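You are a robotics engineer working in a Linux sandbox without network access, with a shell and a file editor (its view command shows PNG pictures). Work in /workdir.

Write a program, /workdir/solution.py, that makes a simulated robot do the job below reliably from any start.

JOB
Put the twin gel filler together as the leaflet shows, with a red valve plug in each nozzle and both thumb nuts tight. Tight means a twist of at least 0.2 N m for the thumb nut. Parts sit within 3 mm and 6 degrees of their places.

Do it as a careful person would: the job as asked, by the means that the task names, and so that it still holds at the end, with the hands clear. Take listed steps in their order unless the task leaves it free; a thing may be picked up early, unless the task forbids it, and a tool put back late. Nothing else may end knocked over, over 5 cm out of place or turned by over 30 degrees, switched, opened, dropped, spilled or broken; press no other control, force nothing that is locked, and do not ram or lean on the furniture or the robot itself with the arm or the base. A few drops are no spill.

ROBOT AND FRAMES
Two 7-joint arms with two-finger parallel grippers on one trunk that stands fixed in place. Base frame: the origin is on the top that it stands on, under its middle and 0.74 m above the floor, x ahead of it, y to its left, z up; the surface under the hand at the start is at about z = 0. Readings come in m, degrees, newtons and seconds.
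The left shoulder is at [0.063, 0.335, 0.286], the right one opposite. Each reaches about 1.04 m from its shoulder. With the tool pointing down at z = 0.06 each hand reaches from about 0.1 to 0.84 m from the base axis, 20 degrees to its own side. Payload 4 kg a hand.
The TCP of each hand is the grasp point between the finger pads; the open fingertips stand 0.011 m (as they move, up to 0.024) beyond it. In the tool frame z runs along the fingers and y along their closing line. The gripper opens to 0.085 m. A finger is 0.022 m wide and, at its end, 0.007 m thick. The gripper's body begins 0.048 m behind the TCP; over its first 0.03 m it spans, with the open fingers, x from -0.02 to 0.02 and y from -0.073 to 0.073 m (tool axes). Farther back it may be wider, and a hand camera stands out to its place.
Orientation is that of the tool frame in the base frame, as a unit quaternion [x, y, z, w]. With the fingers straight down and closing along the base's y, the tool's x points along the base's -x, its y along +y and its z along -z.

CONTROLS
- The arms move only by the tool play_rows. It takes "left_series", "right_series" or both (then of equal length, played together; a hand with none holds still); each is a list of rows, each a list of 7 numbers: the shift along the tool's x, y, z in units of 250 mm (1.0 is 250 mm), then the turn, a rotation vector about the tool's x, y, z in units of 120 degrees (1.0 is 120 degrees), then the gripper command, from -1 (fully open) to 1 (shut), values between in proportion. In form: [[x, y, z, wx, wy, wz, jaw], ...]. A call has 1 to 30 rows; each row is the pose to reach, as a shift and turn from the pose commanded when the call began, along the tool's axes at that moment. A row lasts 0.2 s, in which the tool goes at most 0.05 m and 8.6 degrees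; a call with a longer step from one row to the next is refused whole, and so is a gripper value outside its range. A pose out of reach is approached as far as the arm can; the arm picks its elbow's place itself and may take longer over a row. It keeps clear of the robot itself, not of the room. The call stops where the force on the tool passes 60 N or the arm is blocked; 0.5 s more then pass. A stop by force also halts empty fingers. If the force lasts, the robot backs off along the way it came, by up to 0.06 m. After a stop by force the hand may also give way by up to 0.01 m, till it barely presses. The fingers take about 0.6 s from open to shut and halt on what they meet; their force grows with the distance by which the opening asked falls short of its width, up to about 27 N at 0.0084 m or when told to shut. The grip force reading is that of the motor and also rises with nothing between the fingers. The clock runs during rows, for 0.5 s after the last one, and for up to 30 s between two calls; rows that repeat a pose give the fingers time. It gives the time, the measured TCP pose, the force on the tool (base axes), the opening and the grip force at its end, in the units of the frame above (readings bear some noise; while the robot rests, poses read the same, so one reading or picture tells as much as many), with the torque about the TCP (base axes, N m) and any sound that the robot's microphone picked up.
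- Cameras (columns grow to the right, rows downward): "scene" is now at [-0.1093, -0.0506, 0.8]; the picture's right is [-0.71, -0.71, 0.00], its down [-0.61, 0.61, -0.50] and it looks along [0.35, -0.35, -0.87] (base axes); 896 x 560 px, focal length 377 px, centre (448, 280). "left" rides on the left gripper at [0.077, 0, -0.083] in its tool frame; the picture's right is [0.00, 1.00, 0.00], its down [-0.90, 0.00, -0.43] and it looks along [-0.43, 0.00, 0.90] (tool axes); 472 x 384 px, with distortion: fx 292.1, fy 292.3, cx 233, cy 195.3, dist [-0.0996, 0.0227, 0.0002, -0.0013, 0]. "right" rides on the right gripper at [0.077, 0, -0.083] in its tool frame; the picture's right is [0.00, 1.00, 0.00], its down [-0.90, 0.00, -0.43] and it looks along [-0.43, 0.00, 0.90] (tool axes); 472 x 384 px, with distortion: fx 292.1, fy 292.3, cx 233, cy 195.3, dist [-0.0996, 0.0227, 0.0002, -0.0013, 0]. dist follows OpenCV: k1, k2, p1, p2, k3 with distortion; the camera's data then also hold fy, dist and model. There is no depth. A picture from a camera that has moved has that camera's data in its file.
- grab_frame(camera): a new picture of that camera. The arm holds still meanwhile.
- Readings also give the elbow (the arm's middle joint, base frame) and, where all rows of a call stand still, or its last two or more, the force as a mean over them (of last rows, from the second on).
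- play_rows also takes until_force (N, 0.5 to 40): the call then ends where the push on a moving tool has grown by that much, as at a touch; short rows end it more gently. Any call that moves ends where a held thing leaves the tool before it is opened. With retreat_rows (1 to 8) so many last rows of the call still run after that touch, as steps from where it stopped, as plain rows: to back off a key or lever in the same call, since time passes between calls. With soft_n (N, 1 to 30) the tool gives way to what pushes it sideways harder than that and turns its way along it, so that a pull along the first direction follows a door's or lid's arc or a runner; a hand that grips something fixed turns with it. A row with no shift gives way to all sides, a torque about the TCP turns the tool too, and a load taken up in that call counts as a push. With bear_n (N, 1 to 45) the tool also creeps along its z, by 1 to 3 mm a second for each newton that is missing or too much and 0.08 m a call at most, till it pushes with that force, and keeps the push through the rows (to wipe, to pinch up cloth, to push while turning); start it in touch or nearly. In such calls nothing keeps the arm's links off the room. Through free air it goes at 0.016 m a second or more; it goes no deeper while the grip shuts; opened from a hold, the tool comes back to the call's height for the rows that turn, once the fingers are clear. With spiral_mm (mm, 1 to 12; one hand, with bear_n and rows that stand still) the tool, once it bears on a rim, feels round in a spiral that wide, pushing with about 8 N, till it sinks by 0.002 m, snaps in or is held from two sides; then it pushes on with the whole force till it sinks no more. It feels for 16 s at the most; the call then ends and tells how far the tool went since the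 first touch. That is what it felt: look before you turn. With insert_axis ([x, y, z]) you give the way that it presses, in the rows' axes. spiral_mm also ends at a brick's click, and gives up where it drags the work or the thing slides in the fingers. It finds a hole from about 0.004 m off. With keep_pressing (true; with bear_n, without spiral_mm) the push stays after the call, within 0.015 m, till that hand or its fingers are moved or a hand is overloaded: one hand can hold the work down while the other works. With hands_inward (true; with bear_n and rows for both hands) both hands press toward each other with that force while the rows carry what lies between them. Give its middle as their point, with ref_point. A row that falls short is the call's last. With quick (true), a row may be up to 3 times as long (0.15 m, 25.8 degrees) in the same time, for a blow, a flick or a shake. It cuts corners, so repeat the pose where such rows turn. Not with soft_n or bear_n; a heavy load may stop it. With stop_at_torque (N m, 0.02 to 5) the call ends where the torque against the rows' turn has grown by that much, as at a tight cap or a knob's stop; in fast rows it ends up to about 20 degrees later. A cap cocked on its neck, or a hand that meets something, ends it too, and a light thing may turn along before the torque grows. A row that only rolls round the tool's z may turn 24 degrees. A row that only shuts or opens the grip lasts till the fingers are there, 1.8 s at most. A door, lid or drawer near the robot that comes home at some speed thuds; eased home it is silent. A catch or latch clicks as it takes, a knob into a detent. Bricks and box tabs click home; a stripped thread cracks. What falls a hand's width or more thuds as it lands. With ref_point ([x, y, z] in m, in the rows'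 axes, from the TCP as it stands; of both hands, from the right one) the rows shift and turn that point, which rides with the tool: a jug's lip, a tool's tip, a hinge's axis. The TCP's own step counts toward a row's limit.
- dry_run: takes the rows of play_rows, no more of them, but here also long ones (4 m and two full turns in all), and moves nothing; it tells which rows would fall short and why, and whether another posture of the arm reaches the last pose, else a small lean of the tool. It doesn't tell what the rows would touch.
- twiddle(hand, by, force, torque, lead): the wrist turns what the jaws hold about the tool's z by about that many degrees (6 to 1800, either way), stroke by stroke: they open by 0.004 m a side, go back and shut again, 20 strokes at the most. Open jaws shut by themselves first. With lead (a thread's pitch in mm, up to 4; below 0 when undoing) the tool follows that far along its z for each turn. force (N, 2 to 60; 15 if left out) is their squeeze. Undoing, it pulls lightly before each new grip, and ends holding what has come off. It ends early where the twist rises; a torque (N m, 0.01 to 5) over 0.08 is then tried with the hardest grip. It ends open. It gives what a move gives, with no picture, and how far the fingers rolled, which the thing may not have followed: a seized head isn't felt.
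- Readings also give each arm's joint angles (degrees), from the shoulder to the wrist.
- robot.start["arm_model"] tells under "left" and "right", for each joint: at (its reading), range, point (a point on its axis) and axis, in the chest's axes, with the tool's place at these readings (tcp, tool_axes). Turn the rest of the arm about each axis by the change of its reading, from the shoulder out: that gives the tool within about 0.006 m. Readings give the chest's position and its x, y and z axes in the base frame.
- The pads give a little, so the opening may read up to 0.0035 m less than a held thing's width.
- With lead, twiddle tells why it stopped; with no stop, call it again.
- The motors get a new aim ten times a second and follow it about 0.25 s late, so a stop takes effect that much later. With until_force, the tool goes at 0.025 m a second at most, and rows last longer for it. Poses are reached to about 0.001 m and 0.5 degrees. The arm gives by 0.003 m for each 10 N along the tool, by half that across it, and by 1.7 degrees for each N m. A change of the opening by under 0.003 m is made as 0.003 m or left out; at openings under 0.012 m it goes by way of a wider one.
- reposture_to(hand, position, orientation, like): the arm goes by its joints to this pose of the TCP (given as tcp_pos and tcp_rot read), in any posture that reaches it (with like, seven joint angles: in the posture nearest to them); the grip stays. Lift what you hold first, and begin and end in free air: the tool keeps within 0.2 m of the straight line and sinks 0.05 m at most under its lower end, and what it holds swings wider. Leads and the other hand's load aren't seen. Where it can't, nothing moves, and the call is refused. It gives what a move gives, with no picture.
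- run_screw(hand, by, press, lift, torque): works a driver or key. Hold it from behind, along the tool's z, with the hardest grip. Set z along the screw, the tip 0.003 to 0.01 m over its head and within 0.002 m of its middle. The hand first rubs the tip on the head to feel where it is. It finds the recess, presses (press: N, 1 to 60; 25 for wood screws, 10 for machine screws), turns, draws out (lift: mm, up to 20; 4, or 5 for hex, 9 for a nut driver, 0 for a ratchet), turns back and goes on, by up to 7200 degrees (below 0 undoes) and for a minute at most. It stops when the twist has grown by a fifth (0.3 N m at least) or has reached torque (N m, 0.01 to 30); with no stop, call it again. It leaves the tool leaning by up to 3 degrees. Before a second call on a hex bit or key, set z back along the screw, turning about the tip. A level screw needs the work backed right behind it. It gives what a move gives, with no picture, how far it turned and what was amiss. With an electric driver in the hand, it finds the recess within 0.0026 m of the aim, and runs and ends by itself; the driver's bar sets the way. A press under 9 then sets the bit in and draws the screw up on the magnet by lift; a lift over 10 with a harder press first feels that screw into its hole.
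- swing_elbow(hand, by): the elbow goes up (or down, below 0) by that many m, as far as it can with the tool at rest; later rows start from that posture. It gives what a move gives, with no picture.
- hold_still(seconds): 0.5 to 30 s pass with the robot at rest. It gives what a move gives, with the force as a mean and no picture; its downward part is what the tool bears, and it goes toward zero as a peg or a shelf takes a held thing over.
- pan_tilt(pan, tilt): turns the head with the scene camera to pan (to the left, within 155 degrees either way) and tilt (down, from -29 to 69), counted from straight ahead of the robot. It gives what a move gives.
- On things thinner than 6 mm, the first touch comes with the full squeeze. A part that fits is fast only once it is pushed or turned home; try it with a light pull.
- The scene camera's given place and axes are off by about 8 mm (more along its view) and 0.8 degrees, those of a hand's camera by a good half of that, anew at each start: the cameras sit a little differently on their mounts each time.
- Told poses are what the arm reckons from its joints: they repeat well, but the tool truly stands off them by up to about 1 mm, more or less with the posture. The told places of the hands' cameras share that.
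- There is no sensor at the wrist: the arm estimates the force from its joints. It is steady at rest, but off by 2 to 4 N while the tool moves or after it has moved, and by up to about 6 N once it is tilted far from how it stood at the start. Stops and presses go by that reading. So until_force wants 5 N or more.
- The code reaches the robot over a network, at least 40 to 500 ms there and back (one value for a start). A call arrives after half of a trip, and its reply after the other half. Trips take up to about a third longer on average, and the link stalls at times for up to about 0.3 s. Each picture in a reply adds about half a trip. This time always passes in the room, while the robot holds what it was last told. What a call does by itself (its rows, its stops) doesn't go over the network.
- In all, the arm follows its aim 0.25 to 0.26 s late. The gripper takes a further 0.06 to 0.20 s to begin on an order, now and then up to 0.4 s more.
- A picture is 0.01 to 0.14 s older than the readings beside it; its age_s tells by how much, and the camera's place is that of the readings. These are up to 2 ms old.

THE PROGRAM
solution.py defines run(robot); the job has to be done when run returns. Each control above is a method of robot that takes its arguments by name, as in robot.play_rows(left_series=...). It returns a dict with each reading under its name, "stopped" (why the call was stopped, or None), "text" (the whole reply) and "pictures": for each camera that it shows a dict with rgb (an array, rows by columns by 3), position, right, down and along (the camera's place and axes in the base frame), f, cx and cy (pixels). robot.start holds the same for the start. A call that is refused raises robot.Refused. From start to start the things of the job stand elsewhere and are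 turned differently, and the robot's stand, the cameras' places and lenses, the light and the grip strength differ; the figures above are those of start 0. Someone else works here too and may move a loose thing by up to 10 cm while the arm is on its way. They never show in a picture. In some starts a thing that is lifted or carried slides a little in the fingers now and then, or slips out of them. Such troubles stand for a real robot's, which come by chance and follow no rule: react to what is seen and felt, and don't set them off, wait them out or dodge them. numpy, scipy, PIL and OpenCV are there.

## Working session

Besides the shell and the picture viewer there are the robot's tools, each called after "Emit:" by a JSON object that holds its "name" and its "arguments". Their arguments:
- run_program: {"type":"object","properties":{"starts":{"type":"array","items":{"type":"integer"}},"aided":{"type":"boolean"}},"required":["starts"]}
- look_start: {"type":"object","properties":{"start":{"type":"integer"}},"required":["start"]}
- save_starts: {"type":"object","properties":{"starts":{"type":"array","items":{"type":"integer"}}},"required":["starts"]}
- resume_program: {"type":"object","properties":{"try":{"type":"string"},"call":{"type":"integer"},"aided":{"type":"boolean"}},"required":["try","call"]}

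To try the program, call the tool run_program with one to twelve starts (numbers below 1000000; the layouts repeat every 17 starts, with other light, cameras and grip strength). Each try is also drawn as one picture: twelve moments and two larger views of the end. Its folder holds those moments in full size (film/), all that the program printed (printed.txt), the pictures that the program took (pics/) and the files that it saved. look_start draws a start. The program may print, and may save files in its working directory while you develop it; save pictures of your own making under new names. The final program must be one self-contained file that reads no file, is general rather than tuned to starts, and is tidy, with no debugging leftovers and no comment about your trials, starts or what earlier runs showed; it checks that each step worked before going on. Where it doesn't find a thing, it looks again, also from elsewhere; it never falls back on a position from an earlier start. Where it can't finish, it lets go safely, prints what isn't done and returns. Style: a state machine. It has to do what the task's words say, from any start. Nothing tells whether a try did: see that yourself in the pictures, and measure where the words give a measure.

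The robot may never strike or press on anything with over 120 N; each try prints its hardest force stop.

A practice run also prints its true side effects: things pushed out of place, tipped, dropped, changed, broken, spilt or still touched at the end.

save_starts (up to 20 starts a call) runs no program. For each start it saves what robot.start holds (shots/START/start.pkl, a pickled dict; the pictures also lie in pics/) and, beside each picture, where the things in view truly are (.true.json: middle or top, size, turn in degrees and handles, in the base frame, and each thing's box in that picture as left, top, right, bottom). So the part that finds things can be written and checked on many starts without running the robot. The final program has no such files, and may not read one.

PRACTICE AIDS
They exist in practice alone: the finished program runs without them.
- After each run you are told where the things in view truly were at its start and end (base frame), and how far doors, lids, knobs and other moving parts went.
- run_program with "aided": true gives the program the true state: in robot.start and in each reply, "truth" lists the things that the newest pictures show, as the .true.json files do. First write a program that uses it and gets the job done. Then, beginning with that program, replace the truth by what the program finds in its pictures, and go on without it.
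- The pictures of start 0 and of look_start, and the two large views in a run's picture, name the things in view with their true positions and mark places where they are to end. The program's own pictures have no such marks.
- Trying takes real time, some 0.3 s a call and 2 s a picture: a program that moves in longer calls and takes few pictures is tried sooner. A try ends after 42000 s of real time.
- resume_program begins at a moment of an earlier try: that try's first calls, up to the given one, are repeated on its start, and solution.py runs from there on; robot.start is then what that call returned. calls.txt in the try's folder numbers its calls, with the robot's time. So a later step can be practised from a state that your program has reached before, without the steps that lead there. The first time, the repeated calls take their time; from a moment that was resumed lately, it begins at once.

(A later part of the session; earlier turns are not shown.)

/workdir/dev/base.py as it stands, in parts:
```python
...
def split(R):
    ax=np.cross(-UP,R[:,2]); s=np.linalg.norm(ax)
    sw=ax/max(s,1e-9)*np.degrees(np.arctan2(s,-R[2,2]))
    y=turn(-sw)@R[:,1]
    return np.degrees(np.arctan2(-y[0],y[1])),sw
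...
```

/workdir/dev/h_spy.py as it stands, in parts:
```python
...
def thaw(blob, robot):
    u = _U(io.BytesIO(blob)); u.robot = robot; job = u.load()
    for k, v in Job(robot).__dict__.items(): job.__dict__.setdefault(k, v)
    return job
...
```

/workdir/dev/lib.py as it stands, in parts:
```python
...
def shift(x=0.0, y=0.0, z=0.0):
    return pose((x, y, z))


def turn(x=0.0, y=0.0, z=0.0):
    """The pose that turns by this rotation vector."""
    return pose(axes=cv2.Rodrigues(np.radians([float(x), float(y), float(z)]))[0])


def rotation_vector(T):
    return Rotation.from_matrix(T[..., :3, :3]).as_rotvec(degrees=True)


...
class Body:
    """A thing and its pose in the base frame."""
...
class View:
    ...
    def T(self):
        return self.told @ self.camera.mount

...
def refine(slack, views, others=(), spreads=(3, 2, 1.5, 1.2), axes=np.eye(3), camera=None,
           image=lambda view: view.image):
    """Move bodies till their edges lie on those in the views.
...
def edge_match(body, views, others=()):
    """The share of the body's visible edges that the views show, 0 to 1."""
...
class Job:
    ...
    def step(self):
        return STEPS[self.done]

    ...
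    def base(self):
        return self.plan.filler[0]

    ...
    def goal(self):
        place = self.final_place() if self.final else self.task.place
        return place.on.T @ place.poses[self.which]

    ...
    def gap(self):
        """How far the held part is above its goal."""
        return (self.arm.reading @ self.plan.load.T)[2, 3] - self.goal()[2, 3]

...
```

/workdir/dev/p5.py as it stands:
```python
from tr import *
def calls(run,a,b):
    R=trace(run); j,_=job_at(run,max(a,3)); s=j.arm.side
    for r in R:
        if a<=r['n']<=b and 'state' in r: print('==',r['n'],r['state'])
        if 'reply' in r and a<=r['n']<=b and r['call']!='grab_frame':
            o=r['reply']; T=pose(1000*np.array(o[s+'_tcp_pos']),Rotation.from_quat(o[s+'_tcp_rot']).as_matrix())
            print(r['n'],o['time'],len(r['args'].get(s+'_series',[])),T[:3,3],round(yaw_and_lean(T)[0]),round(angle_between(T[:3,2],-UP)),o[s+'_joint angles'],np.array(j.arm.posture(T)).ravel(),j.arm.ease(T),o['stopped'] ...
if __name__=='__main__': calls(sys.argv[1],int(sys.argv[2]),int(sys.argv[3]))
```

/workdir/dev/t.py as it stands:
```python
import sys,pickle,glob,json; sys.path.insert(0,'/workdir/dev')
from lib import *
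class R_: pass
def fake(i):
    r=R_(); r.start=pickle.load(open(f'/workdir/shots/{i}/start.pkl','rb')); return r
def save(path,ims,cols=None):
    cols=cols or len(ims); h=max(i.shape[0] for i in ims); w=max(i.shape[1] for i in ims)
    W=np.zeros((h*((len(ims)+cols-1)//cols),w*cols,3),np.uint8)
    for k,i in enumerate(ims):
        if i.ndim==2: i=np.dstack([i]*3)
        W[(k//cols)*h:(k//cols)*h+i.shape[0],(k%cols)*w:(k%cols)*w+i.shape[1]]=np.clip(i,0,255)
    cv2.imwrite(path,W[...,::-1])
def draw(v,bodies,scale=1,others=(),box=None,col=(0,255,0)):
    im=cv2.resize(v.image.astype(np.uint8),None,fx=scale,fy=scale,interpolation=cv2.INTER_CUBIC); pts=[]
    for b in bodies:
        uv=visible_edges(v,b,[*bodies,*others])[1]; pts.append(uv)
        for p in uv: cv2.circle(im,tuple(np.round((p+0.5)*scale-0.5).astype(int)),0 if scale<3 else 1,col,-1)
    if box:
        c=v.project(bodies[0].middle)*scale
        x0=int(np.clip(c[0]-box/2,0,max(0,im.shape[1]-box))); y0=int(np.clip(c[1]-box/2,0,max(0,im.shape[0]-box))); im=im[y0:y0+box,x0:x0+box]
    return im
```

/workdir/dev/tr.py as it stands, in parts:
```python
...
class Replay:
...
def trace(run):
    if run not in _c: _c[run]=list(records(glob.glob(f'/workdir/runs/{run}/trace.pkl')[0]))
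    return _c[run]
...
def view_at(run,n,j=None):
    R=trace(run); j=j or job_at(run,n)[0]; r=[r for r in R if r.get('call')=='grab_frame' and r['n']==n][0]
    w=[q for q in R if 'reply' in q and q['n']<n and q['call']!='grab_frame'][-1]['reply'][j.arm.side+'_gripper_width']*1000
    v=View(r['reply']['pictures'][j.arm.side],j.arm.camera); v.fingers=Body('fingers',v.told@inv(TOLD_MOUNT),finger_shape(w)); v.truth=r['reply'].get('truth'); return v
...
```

View /workdir/runs/024_start12/film.png

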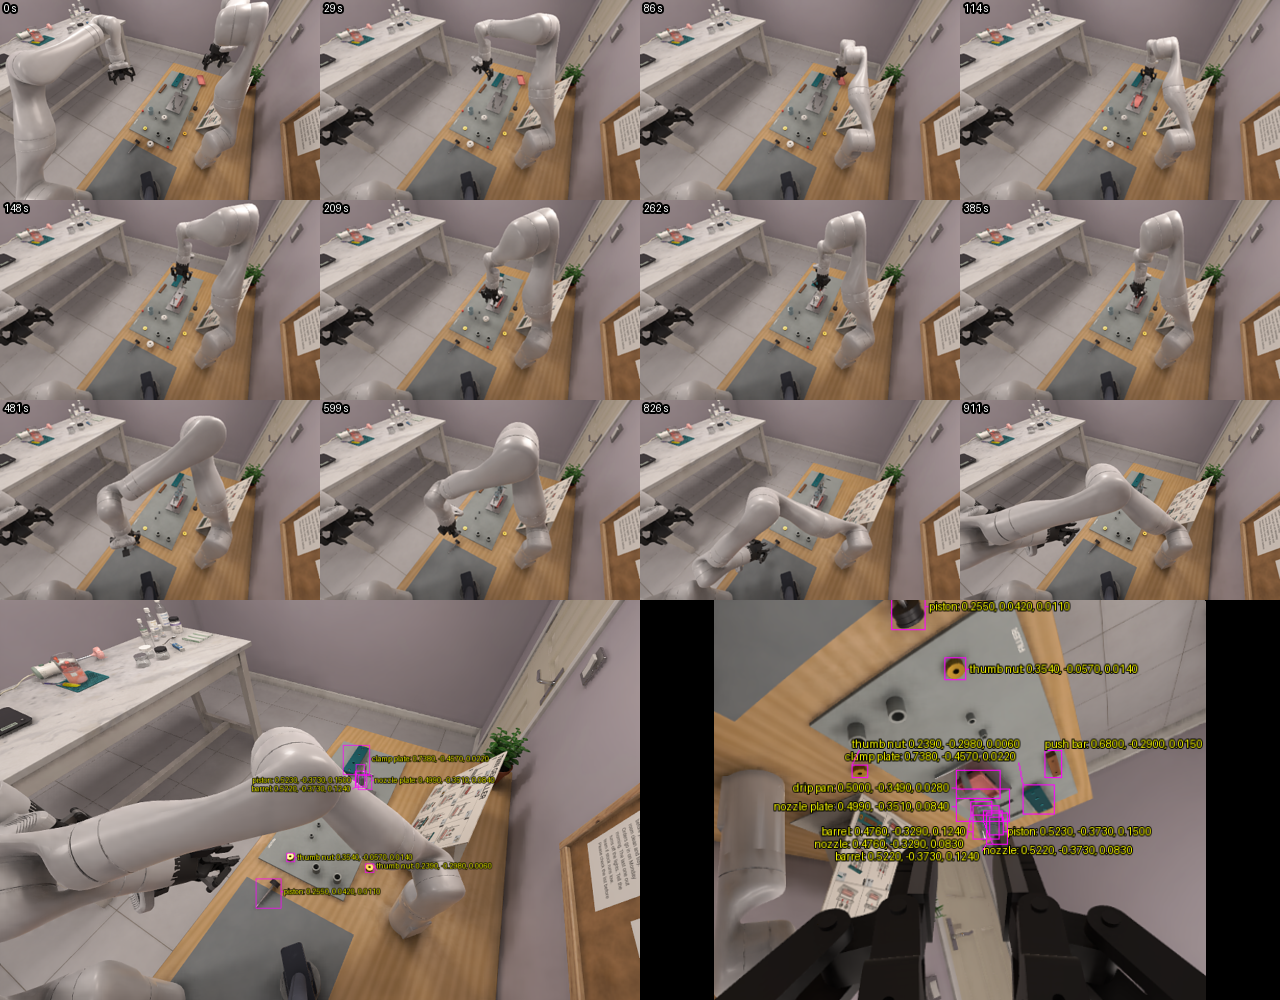

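```bash
cd /workdir/dev && python3 - <<'E'
from tr import *
R=trace('024_start8'); last=None
for r in R:
    if r.get('call')=='grab_frame':
        L=[(t['centre'],t['yaw']) for t in r['reply']['truth'] if t['name']=='leaflet']
        if L and L!=last: print(r['n'],L); last=L
E
python3 tr.py 024_start8 | grep plug | cut -c1-500; python3 tr.py 024_start2 41 64 | cut -c1-150 | grep -E "look|==|until"
```

```text
5 [([0.307, -0.586, 0.133], 131.0)]
294 [([0.297, -0.59, 0.133], 135.0)]
 plug: 107 choose, 107 search, 114 choose, 114 pick, 123 carry, 125 line_up, 128 insert, 130 push, 133 release, 136 press, 143 advance, 
 plug: 144 choose, 144 pick, 152 carry, 155 line_up, 158 insert, 160 release, 164 choose, 164 pick, 167 search, 175 choose, 175 pick, 183 search, 191 choose, 191 pick, 200 carry, 202 line_up, 205 insert, 207 release, 211 choose, 211 pick, 219 carry, 221 line_up, 224 insert, 226 push, 227 release, 230 press, 245 advance, 
  41 look [-120.   181.6  193.1] ip pan[-118.5  130.5    6. ]t8
== 41 choose pan 
== 41 pick pan lean 0 at [665.8 487.5  13.9] tilt 8 final True
  44 look [-123.   116.8  101.4] ip pan[-118.5  130.5    6. ]t8
  46 104.1 play {'until_force': 9} [-125.   106.5   32.2] w18.4 F[-0.2  1.1 -1.6]  
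  48 look [-123.6  107.2   31.4] ip pan[-117.8  129.8    6. ]t8
== 49 carry pan load off [-0.4 -0.2  0.7] [0.  0.3 0.2]
  55 look [  1.1 -27.8  71.8] ip pan[ 0.2 -1.1 50. ]t0
== 55 line_up pan load off [-0.4 -0.2  0.7] [0.  0.3 0.2]
  57 look [  0.2 -28.1  55. ] ip pan[-1.1 -1.7 33. ]t0
== 58 insert pan load off [-0.4 -0.2  0.7] [0.  0.3 0.2]
  59 120.2 play {'until_force': 7} [ -2.1 -27.8  43.3] w3.2 F[ 0.7 -0.7  1.7] stopped in row 1 (left hand): the force on th 
== 60 release pan load off [-0.4 -0.2  0.7] [0.  0.3 0.2]
  63 look [ -0.3 -27.3  85.3] ip pan[-1.2 -0.3 23. ]t5
== 63 advance pan 
== 64 choose nozzle plate 
== 64 pick nozzle plate lean 0 at [656.7 677.4  22. ] tilt 0 final True
```

```bash
cd /workdir/dev && cat > p6.py <<'E'
from tr import *
import collections
out=collections.defaultdict(list)
for p in sorted(glob.glob('/workdir/runs/02[04]_start*')):
    run=p.split('/')[-1]; R=trace(run); S=[r for r in R if 'state' in r]
    for a,b in zip(S,S[1:]):
        if b['state']=='release':
            j=thaw(b['job'],Replay(R,b['n']))
            if not j.final: continue
            k=j.step.kind; out[k].append(round(j.gap(),1))
            if k=='pan':
                m=[r['n'] for r in R if r.get('call')=='grab_frame' and r['n']>b['n']][0]; v=view_at(run,m,j)
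                res=[]
                for z,ax,ay in ((0,0,0),(2,4,0),(2,-4,0),(2,0,2),(2,0,-2),(4,0,0)):
                    part=Body('pan',j.goal()@shift(z=z)@turn(ax,ay)); refine({part:(1.5,1.5,1,2,1,1)},[v],j.plan.things,axes=j.base.T[:3,:3]); res.append((edge_match(part,[v],j.plan.things),part))
                e,part=max(res,key=lambda x:x[0]); O=inv(j.goal())@part.T
                t=[t for t in v.truth if 'pan' in t['name']][0]
                print(run,'gap',round(j.gap(),1),np.array([r[0] for r in res])*100,O[:3,3],rotation_vector(O),t['tilt'],t['centre'][2])
    _c=None
    import tr; tr._c.clear()
for k,v in out.items(): print(k,sorted(map(float,v)))
E
python3 p6.py
```

```text
020_start0 gap -0.0 [89.8 88.6 89.2 81.9 87.6 64.5] [-0.9 -0.1  0.3] [ 1.   0.1 -0.1] 0 0.028
020_start1 gap 0.3 [91.4 90.5 90.9 83.1 90.  90.5] [-0.3 -0.1  0.1] [ 0.7  0.1 -0. ] 0 0.028
020_start11 gap 0.4 [91.1 91.1 90.  83.6 90.6 90.3] [-0.6 -1.   0.6] [-0.8 -0.2  0.1] 0 0.028
020_start14 gap 0.2 [92.2 91.9 61.7 70.2 91.4 75.7] [-0.4 -0.7  0.2] [ 0.7 -0.1 -0.1] 0 0.028
020_start16 gap 0.0 [92.  92.4 78.7 87.4 90.7 68.6] [-0.8 -0.4  0.4] [ 1.7 -0.1 -0.3] 0 0.028
020_start3 gap -0.0 [91.9 90.5 62.6 83.5 89.8 66.1] [-1.1 -0.8  0.1] [ 0.9  0.2 -0. ] 0 0.028
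020_start4 gap -0.2 [87.5 87.5 69.9 86.5 80.4 72.3] [ 0.4 -0.7  0.5] [ 1.5 -0.  -0.4] 0 0.028
020_start6 gap -0.2 [90.9 90.2 64.7 90.4 90.4 74.7] [-0.1 -0.2  0.3] [ 0.4 -0.   0.2] 0 0.028
024_start10 gap 0.9 [86.7 87.5 86.1 82.1 86.  87.1] [-0.4  0.   0.5] [ 1.5 -0.2 -0. ] 0 0.028
024_start12 gap -0.2 [91.9 89.2 68.8 87.8 90.3 77.6] [-0.3 -0.7  0.5] [ 0.7 -0.1  0. ] 0 0.028
024_start13 gap 0.4 [92.4 91.4 92.2 90.5 91.8 72.1] [ 0.6 -0.2  0.5] [ 0.8 -0.2 -0.1] 0 0.028
024_start15 gap -1.2 [94.3 93.9 58.8 91.8 93.6 70.5] [-0.8 -0.5  0.4] [ 0.6 -0.3  0. ] 0 0.028
024_start2 gap 1.3 [79.5 78.7 77.5 90.8 75.9 92.3] [-0.5  0.6  4.7] [ 1.8 -0.  -0.4] 5 0.031
024_start5 gap 1.2 [93.6 93.6 93.2 92.4 93.3 71.5] [-0.  -0.1  0.3] [ 1.3 -0.2 -0.3] 0 0.028
024_start7 gap -0.0 [94.1 73.6 71.1 93.8 87.2 76. ] [ 0.6 -0.9  0.4] [0.7 0.2 0.1] 0 0.028
024_start8 gap 1.2 [91.9 91.4 66.6 73.7 89.4 73.7] [-0.3 -1.   0.3] [ 0.4 -0.  -0.1] 0 0.028
024_start9 gap 0.1 [86.7 86.1 86.  85.2 86.2 86. ] [-1.2  1.   0.7] [ 1.1 -0.1  0.1] 0 0.028
pan [-1.2, -0.2, -0.2, -0.2, -0.0, 0.0, -0.0, -0.0, 0.1, 0.2, 0.3, 0.4, 0.4, 0.9, 1.2, 1.2, 1.3]
nozzle plate [-0.3, -0.2, -0.2, -0.2, -0.2, -0.1, -0.1, -0.1, -0.1, -0.0, 0.1, 0.1, 0.2, 0.4, 0.6, 1.3]
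nozzle [-0.4, -0.3, -0.3, -0.3, -0.3, -0.3, -0.2, -0.2, -0.1, -0.1, -0.1, -0.1, -0.0, -0.0, -0.0, 0.0, 0.0, -0.0, -0.0, 0.1, 0.1, 0.1, 0.1, 0.1, 0.1, 0.2, 0.2, 0.2, 0.2, 0.3, 2.4]
plug [-1.9, -1.8, -1.5, -1.4, -1.2, -1.2, -0.9, -0.9, -0.8, -0.6, -0.4, -0.0, 0.0, 0.1, 1.8, 2.0, 2.2, 2.3, 2.5, 3.3, 3.8, 4.0, 4.1, 4.3, 4.5, 4.8, 4.9, 4.9, 5.2, 5.4]
barrel [-1.5, -0.5, -0.4, -0.3, -0.3, -0.3, -0.3, -0.3, -0.3, -0.2, -0.2, -0.2, -0.1, -0.1, -0.1, -0.1, -0.1, -0.0, 0.0, 0.0, 0.0, -0.0, 0.0, 0.0, -0.0, 0.1, 0.1, 0.2, 0.3]
piston [-0.7, -0.4, -0.3, -0.3, -0.3, -0.2, -0.2, -0.2, -0.2, -0.2, -0.2, -0.1, -0.1, -0.1, 0.0, 0.0, -0.0, 0.1, 0.1, 0.1, 0.2, 0.2, 0.2, 0.2, 0.3, 0.5, 0.6]
clamp plate [-0.3, -0.2, -0.2, -0.2, -0.1, -0.1, 0.0, 0.0, 0.1, 0.2, 0.3, 0.6, 0.6]
nut [4.8, 6.4, 6.7, 7.0, 7.0, 7.1, 7.1, 7.2, 7.2, 7.2, 7.2, 7.2, 7.3, 7.3, 7.3, 7.4, 7.4, 7.4, 7.4, 7.4, 7.4, 7.5, 7.5, 7.5, 7.5, 7.6]
bar [-1.0, -0.4, -0.4, -0.3, -0.3, -0.3, -0.3, -0.2, 0.1]
```

```bash
cd /workdir/dev && python3 tr.py 024_start8 144 245 | cut -c1-150 | grep -E "look|==|until|stopped|bear"; python3 p5.py 024_start8 164 168 | cut -c1-250
```

```text
== 144 choose plug 
== 144 pick plug lean 150 at [ 231.9 -290.6    9.7] tilt 180 final False
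  147 look [227.8  95.5  83.5] e plug[-31.3  -1.4  93. ]t0 e plug[229.2 145.7   2. ]t180
  149 274.7 play {'until_force': 9} [228.9 129.3  21.7] w22.7 F[-0.1  0.8  1.3]  
  151 look [229.2 130.8  22. ] e plug[-31.3  -1.4  93. ]t0 e plug[230.6 145.7   2. ]t180
== 152 carry plug load off [-0.1  0.  -0.2] [ 0.   0.1 -0. ]
  155 look [ -65.6 -137.5   52.9] e plug[-31.3  -1.4  93. ]t0 e plug[ -79.8 -125.3   36. ]t90
== 155 line_up plug load off [-0.1  0.  -0.2] [ 0.   0.1 -0. ]
  157 look [ -64.9 -138.6   34.9] e plug[-31.3  -1.4  93. ]t0 e plug[ -79.1 -126.    18. ]t90
== 158 insert plug load off [-0.1  0.  -0.2] [ 0.   0.1 -0. ]
  159 292.3 play {'until_force': 7} [ -64.6 -140.    24.7] w7.3 F[-1.6  3.1  2.5] stopped in row 1 (right hand): the force on t 
== 160 release plug load off [-0.1  0.  -0.2] [ 0.   0.1 -0. ]
  163 look [ -36.5 -165.1   45.6] e plug[-31.3  -1.4  93. ]t0 e plug[ -79.1 -126.     8. ]t90
== 164 choose plug 
== 164 pick plug lean 30 at [ 642.2 -318.4   16.8] tilt 90 final False
  167 310.7 play  [-144.2  -67.7   69.6] w32.1 F[-1.3 -1.7 -1.3] stopped in row 10 (right hand): the arm was b 
== 167 search plug 
  171 look [ -74.3 -151.4  151. ] e plug[-31.3  -1.4  93. ]t0 e plug[ -79.1 -126.     8. ]t90
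  173 look [-103.8 -132.9  149.7] e plug[-31.3  -1.4  93. ]t0 e plug[ -79.1 -126.     8. ]t90
  175 look [ -88.5 -100.6  150.8] e plug[-31.3  -1.4  93. ]t0 e plug[ -79.1 -126.     8. ]t90
== 175 choose plug 
== 175 pick plug lean 30 at [ 641.8 -318.4   15.8] tilt 90 final False
  179 look [-139.8  -69.    62.8] e plug[-31.3  -1.4  93. ]t0 e plug[ -79.1 -126.     8. ]t90
  181 339.8 play {'until_force': 9} [-102.1 -105.2   30.6] w32.1 F[-2.5 -2.5 -0.4] stopped in row 1 (right hand): the force on t 
== 183 search plug 
  187 look [ -60.4 -145.8  150.3] e plug[-32.   -0.7  93. ]t0 e plug[ -79.1 -126.     8. ]t90
  189 look [ -95.8 -144.3  149.7] e plug[-32.   -0.7  93. ]t0 e plug[ -79.1 -126.     8. ]t90
  191 look [ -98.6 -109.5  149.9] e plug[-32.   -0.7  93. ]t0 e plug[ -79.1 -126.     8. ]t90
== 191 choose plug 
== 191 pick plug lean 30 at [ 641.9 -318.2   15.8] tilt 90 final False
  195 look [-138.8  -68.8   61.3] e plug[-32.   -0.7  93. ]t0 e plug[ -79.1 -126.     8. ]t90
  197 368.9 play {'until_force': 9} [ -93.3 -111.2   22.8] w32.1 F[-0.5 -1.8 -0. ]  
  199 look [ -93.  -110.    23.4] e plug[-31.3  -1.4  93. ]t0 e plug[ -78.4 -125.3    8. ]t90
== 200 carry plug load off [-1.6  0.2 -0. ] [ 0.  0. -0.]
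  202 look [215.1 -90.4  69.8] e plug[-32.8   0.   93. ]t0 e plug[205.1 -81.4  48. ]t0
== 202 line_up plug load off [-1.6  0.2 -0. ] [ 0.  0. -0.]
  204 look [216.2 -88.9  52.3] e plug[-32.8   0.   93. ]t0 e plug[205.8 -79.3  31. ]t0
== 205 insert plug load off [-1.6  0.2 -0. ] [ 0.  0. -0.]
  206 382.9 play {'until_force': 7} [215.7 -91.2  33.3] w15.1 F[-0.6  1.5  2.3] stopped in row 1 (right hand): the force on t 
== 207 release plug load off [-1.6  0.2 -0. ] [ 0.  0. -0.]
  210 look [ 231.5 -106.    70.2] e plug[-32.8   0.   93. ]t0 e plug[205. -80.  12.]t0
== 211 choose plug 
== 211 pick plug lean 0 at [ 409.8 -150.4   19.7] tilt 0 final True
  214 look [204.4 -79.4 109. ] e plug[-32.8   0.   93. ]t0 e plug[205. -80.  12.]t0
  216 398.0 play {'until_force': 9} [205.  -80.6  39.9] w32.1 F[0.7 0.6 0.1]  
  218 look [205.2 -79.2  39.6] e plug[-32.8   0.   93. ]t0 e plug[205. -80.  12.]t0
== 219 carry plug load off [-0.7  0.2  0. ] [ 0. -0.  0.]
  221 look [ 34.   -0.  156.8] e plug[-32.8   0.   93. ]t0 e plug[ 33.7  -1.2 129. ]t0
== 221 line_up plug load off [-0.7  0.2  0. ] [ 0. -0.  0.]
  223 look [ 33.5  -0.3 139.5] e plug[-31.2  -1.8  93. ]t0 e plug[ 33.1  -1.5 112. ]t0
== 224 insert plug load off [-0.7  0.2  0. ] [ 0. -0.  0.]
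  225 410.5 play {'until_force': 7} [ 33.3  -1.6 128.3] w15.1 F[-0.6 -0.6 -0.3] stopped in row 1 (right hand): the force on t 
== 226 push plug load off [-0.7  0.2  0. ] [ 0. -0.  0.]
  227 428.6 play {'bear_n': 45, 'spiral_mm': 4} [ 32.2   0.  125.8] w14.9 F[ 1.  -3.   7.4]  
== 227 release plug load off [-0.7  0.2  0. ] [ 0. -0.  0.]
  230 look [ 31.5   3.3 167.3] e plug[-31.8  -1.1  93. ]t0 e plug[31.9 -0.  98. ]t4
== 230 press plug 
  234 436.7 play {'until_force': 7} [ 31.5  -1.  131.9] w0.0 F[-0.3 -1.5  0.3] stopped in row 1 (right hand): the force on t 
  236 look [ 31.3   0.  131.6] e plug[-31.8  -1.1  93. ]t0 e plug[31.2 -0.8 98. ]t1
  241 443.6 play {'until_force': 7} [ 31.2  -0.3 131.8] w0.0 F[-1.8 -0.3  0.9] stopped in row 1 (right hand): the force on t 
  243 447.4 play {'bear_n': 45} [ 31.   -1.1 126.6] w0.0 F[ 8.3  9.5 45.8]  
  244 look [ 31.2   0.  126.7] e plug[-31.8  -1.1  93. ]t0 e plug[31.2 -2.2 93. ]t0
== 245 advance plug 
164 297.5 3 [ 641.3 -259.   149.8] -268 60 [47.6, 72.9, 50.5, 52.2, 8.8, 86.4, -108.4] [  49.8   98.4 -128.4  -78.7] [10.9] 
== 164 choose
== 164 pick
165 300.7 1 [ 641.3 -259.1  149.6] -269 60 [47.6, 73.0, 50.5, 52.0, 8.9, 86.5, -108.4] [  49.7   98.5 -128.5  -78.6] [10.9] 
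166 307.7 30 [ 644.3 -371.7  107.8] -126 35 [-31.3, 60.0, -26.0, 61.1, -11.1, 72.9, 73.6] [62.4 77.4 85.8 52.9] [21.5] 
167 310.7 10 [ 647.6 -405.2   77.6] -88 59 [-41.3, 81.5, -40.9, 41.6, -11.8, 89.9, 117.5] [ 43.9  97.4 131.7  83.6] [10.1] stopped in row 10 (right hand): the arm was blocked (upper arm on something outside); the commanded pose is now the measured on
== 167 search
168 312.1 1 [ 648.9 -405.6   81.1] -88 59 [-41.1, 81.1, -40.9, 41.4, -11.7, 90.1, 117.4] [ 43.5  97.6 131.6  83.6] [10.1] 
```

```bash
cd /workdir/dev && python3 tr.py 024_start5 | grep barrel | cut -c1-600; python3 tr.py 024_start13 | grep -E "bar:|piston|nozzle plate|plug" | cut -c1-400; python3 tr.py 024_start15 | grep -E "nozzle:" | cut -c1-500; python3 tr.py 024_start10 | grep -E "nozzle plate|nut" | cut -c1-400; python3 tr.py 024_start7 | grep -E "piston" | cut -c1-500
```

```text
 barrel: 165 choose, 165 search, 172 choose, 172 pick, 180 carry, 182 line_up, 185 insert, 188 carry, 190 carry, 192 line_up, 195 insert, 201 carry, 203 line_up, 206 carry, 208 line_up, 211 set_aside, 216 search, 224 choose, 224 pick, 232 carry, 234 line_up, 237 insert, 239 release, 242 advance, 
 barrel: 243 choose, 243 pick, 251 carry, 253 line_up, 256 insert, 258 release, 261 advance, 
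 nozzle plate: 41 choose, 41 pick, 49 carry, 51 line_up, 54 insert, 59 carry, 61 line_up, 64 insert, 68 release, 71 advance, 
 plug: 110 choose, 110 pick, 118 carry, 120 line_up, 123 insert, 125 push, 128 release, 131 press, 138 advance, 
 plug: 139 choose, 139 pick, 147 carry, 149 line_up, 152 insert, 155 carry, 157 line_up, 160 insert, 162 release, 166 choose, 166 pick, 174 carry, 176 line_up, 179 insert, 181 push, 182 release, 185 press, 200 advance, 
 piston: 239 choose, 239 search, 246 choose, 246 pick, 254 carry, 256 line_up, 259 insert, 261 push, 263 release, 266 press, 274 advance, 
 piston: 275 choose, 275 pick, 283 carry, 285 line_up, 288 insert, 290 release, 294 choose, 294 pick, 303 carry, 305 carry, 307 line_up, 310 insert, 312 release, 316 search, 323 choose, 323 pick, 331 carry, 333 line_up, 336 insert, 338 push, 340 release, 343 press, 351 advance, 
 bar: 561 choose, 561 search, 568 choose, 568 pick, 577 carry, 578 search, 592 choose, 592 choose, 592 search, 625 choose, 625 search, 632 choose, 632 choose, 632 search, 639 choose, 639 give_up, 640 end, 
 nozzle: 61 choose, 61 pick, 69 carry, 71 line_up, 74 insert, 76 release, 79 advance, 
 nozzle: 80 choose, 80 pick, 88 search, 96 choose, 96 search, 104 choose, 104 pick, 113 carry, 115 line_up, 118 insert, 119 release, 123 choose, 123 pick, 132 search, 140 choose, 140 pick, 149 carry, 151 line_up, 154 insert, 156 release, 160 choose, 160 pick, 168 carry, 170 line_up, 173 insert, 175 release, 178 advance, 
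 nozzle plate: 50 choose, 50 pick, 58 carry, 58 set_aside, 63 search, 78 choose, 78 search, 85 choose, 85 pick, 93 carry, 95 line_up, 98 insert, 102 release, 105 advance, 
 nut: 343 choose, 343 search, 350 choose, 350 pick, 358 carry, 360 line_up, 363 carry, 365 line_up, 368 carry, 370 line_up, 373 insert, 375 release, 379 choose, 379 pick, 387 carry, 389 line_up, 392 insert, 394 release, 397 run_down, 442 run_down, 449 advance, 
 nut: 450 choose, 450 pick, 458 carry, 460 line_up, 463 insert, 465 release, 469 choose, 469 pick, 477 carry, 479 line_up, 482 insert, 484 release, 487 run_down, 528 run_down, 535 tighten, 578 advance, 
 piston: 221 choose, 221 pick, 229 carry, 231 line_up, 234 insert, 236 push, 238 release, 241 press, 249 advance, 
 piston: 250 choose, 250 search, 257 choose, 257 search, 264 choose, 264 pick, 272 carry, 274 line_up, 277 insert, 279 release, 283 choose, 283 pick, 291 carry, 293 carry, 293 set_aside, 298 search, 306 choose, 306 pick, 314 carry, 316 line_up, 319 insert, 321 release, 324 press, 332 advance, 
```

```bash
cd /workdir && wc -l src/*.py && ls dev runs | head -120
```

```text
    7 src/00_head.py
   95 src/10_geometry.py
  282 src/20_shapes.py
  185 src/30_vision.py
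  318 src/40_finding.py
  131 src/50_arm.py
  116 src/60_planner.py
  145 src/65_grasps.py
  565 src/70_job.py
 1844 total
dev:
a1.py
a2.py
a3.py
a4.py
a5.py
a6.py
a7.py
base.py
cal.py
dbg.py
det.py
det2.py
dims.py
ed.py
grip.py
h_mech.py
h_nut.py
h_spy.py
h_survey.py
h_x.py
hue.py
hue2.py
lay.py
layouts.py
leaf.py
leaflet.png
lib.py
m13.py
m15.pkl
n1.py
p1.py
p2.py
p3.py
p4.py
p5.py
p6.py
plantest.py
prof.py
resume.json
rt.py
sfm.py
sock.py
stock.py
sv.py
t.py
tb.py
tr.py
vis.py

runs:
002_start10
003_start10
004_start15
005_start15
006_start15
007_start15
008_start15
009_start10
009_start14
010_start14
011_start19
011_start20
011_start22
011_start24
011_start25
011_start26
011_start27
011_start30
011_start32
012_start16
013_start16
014_start16
015_start17
015_start25
015_start29
015_start32
016_start18
016_start21
016_start23
016_start28
016_start33
017_start1
017_start11
017_start16
017_start4
018_start1
019_start11
020_start0
020_start1
020_start11
020_start14
020_start16
020_start3
020_start4
020_start6
021_start0
022_start14
023_start14
024_start10
024_start12
024_start13
024_start15
024_start2
024_start5
024_start7
024_start8
024_start9
```

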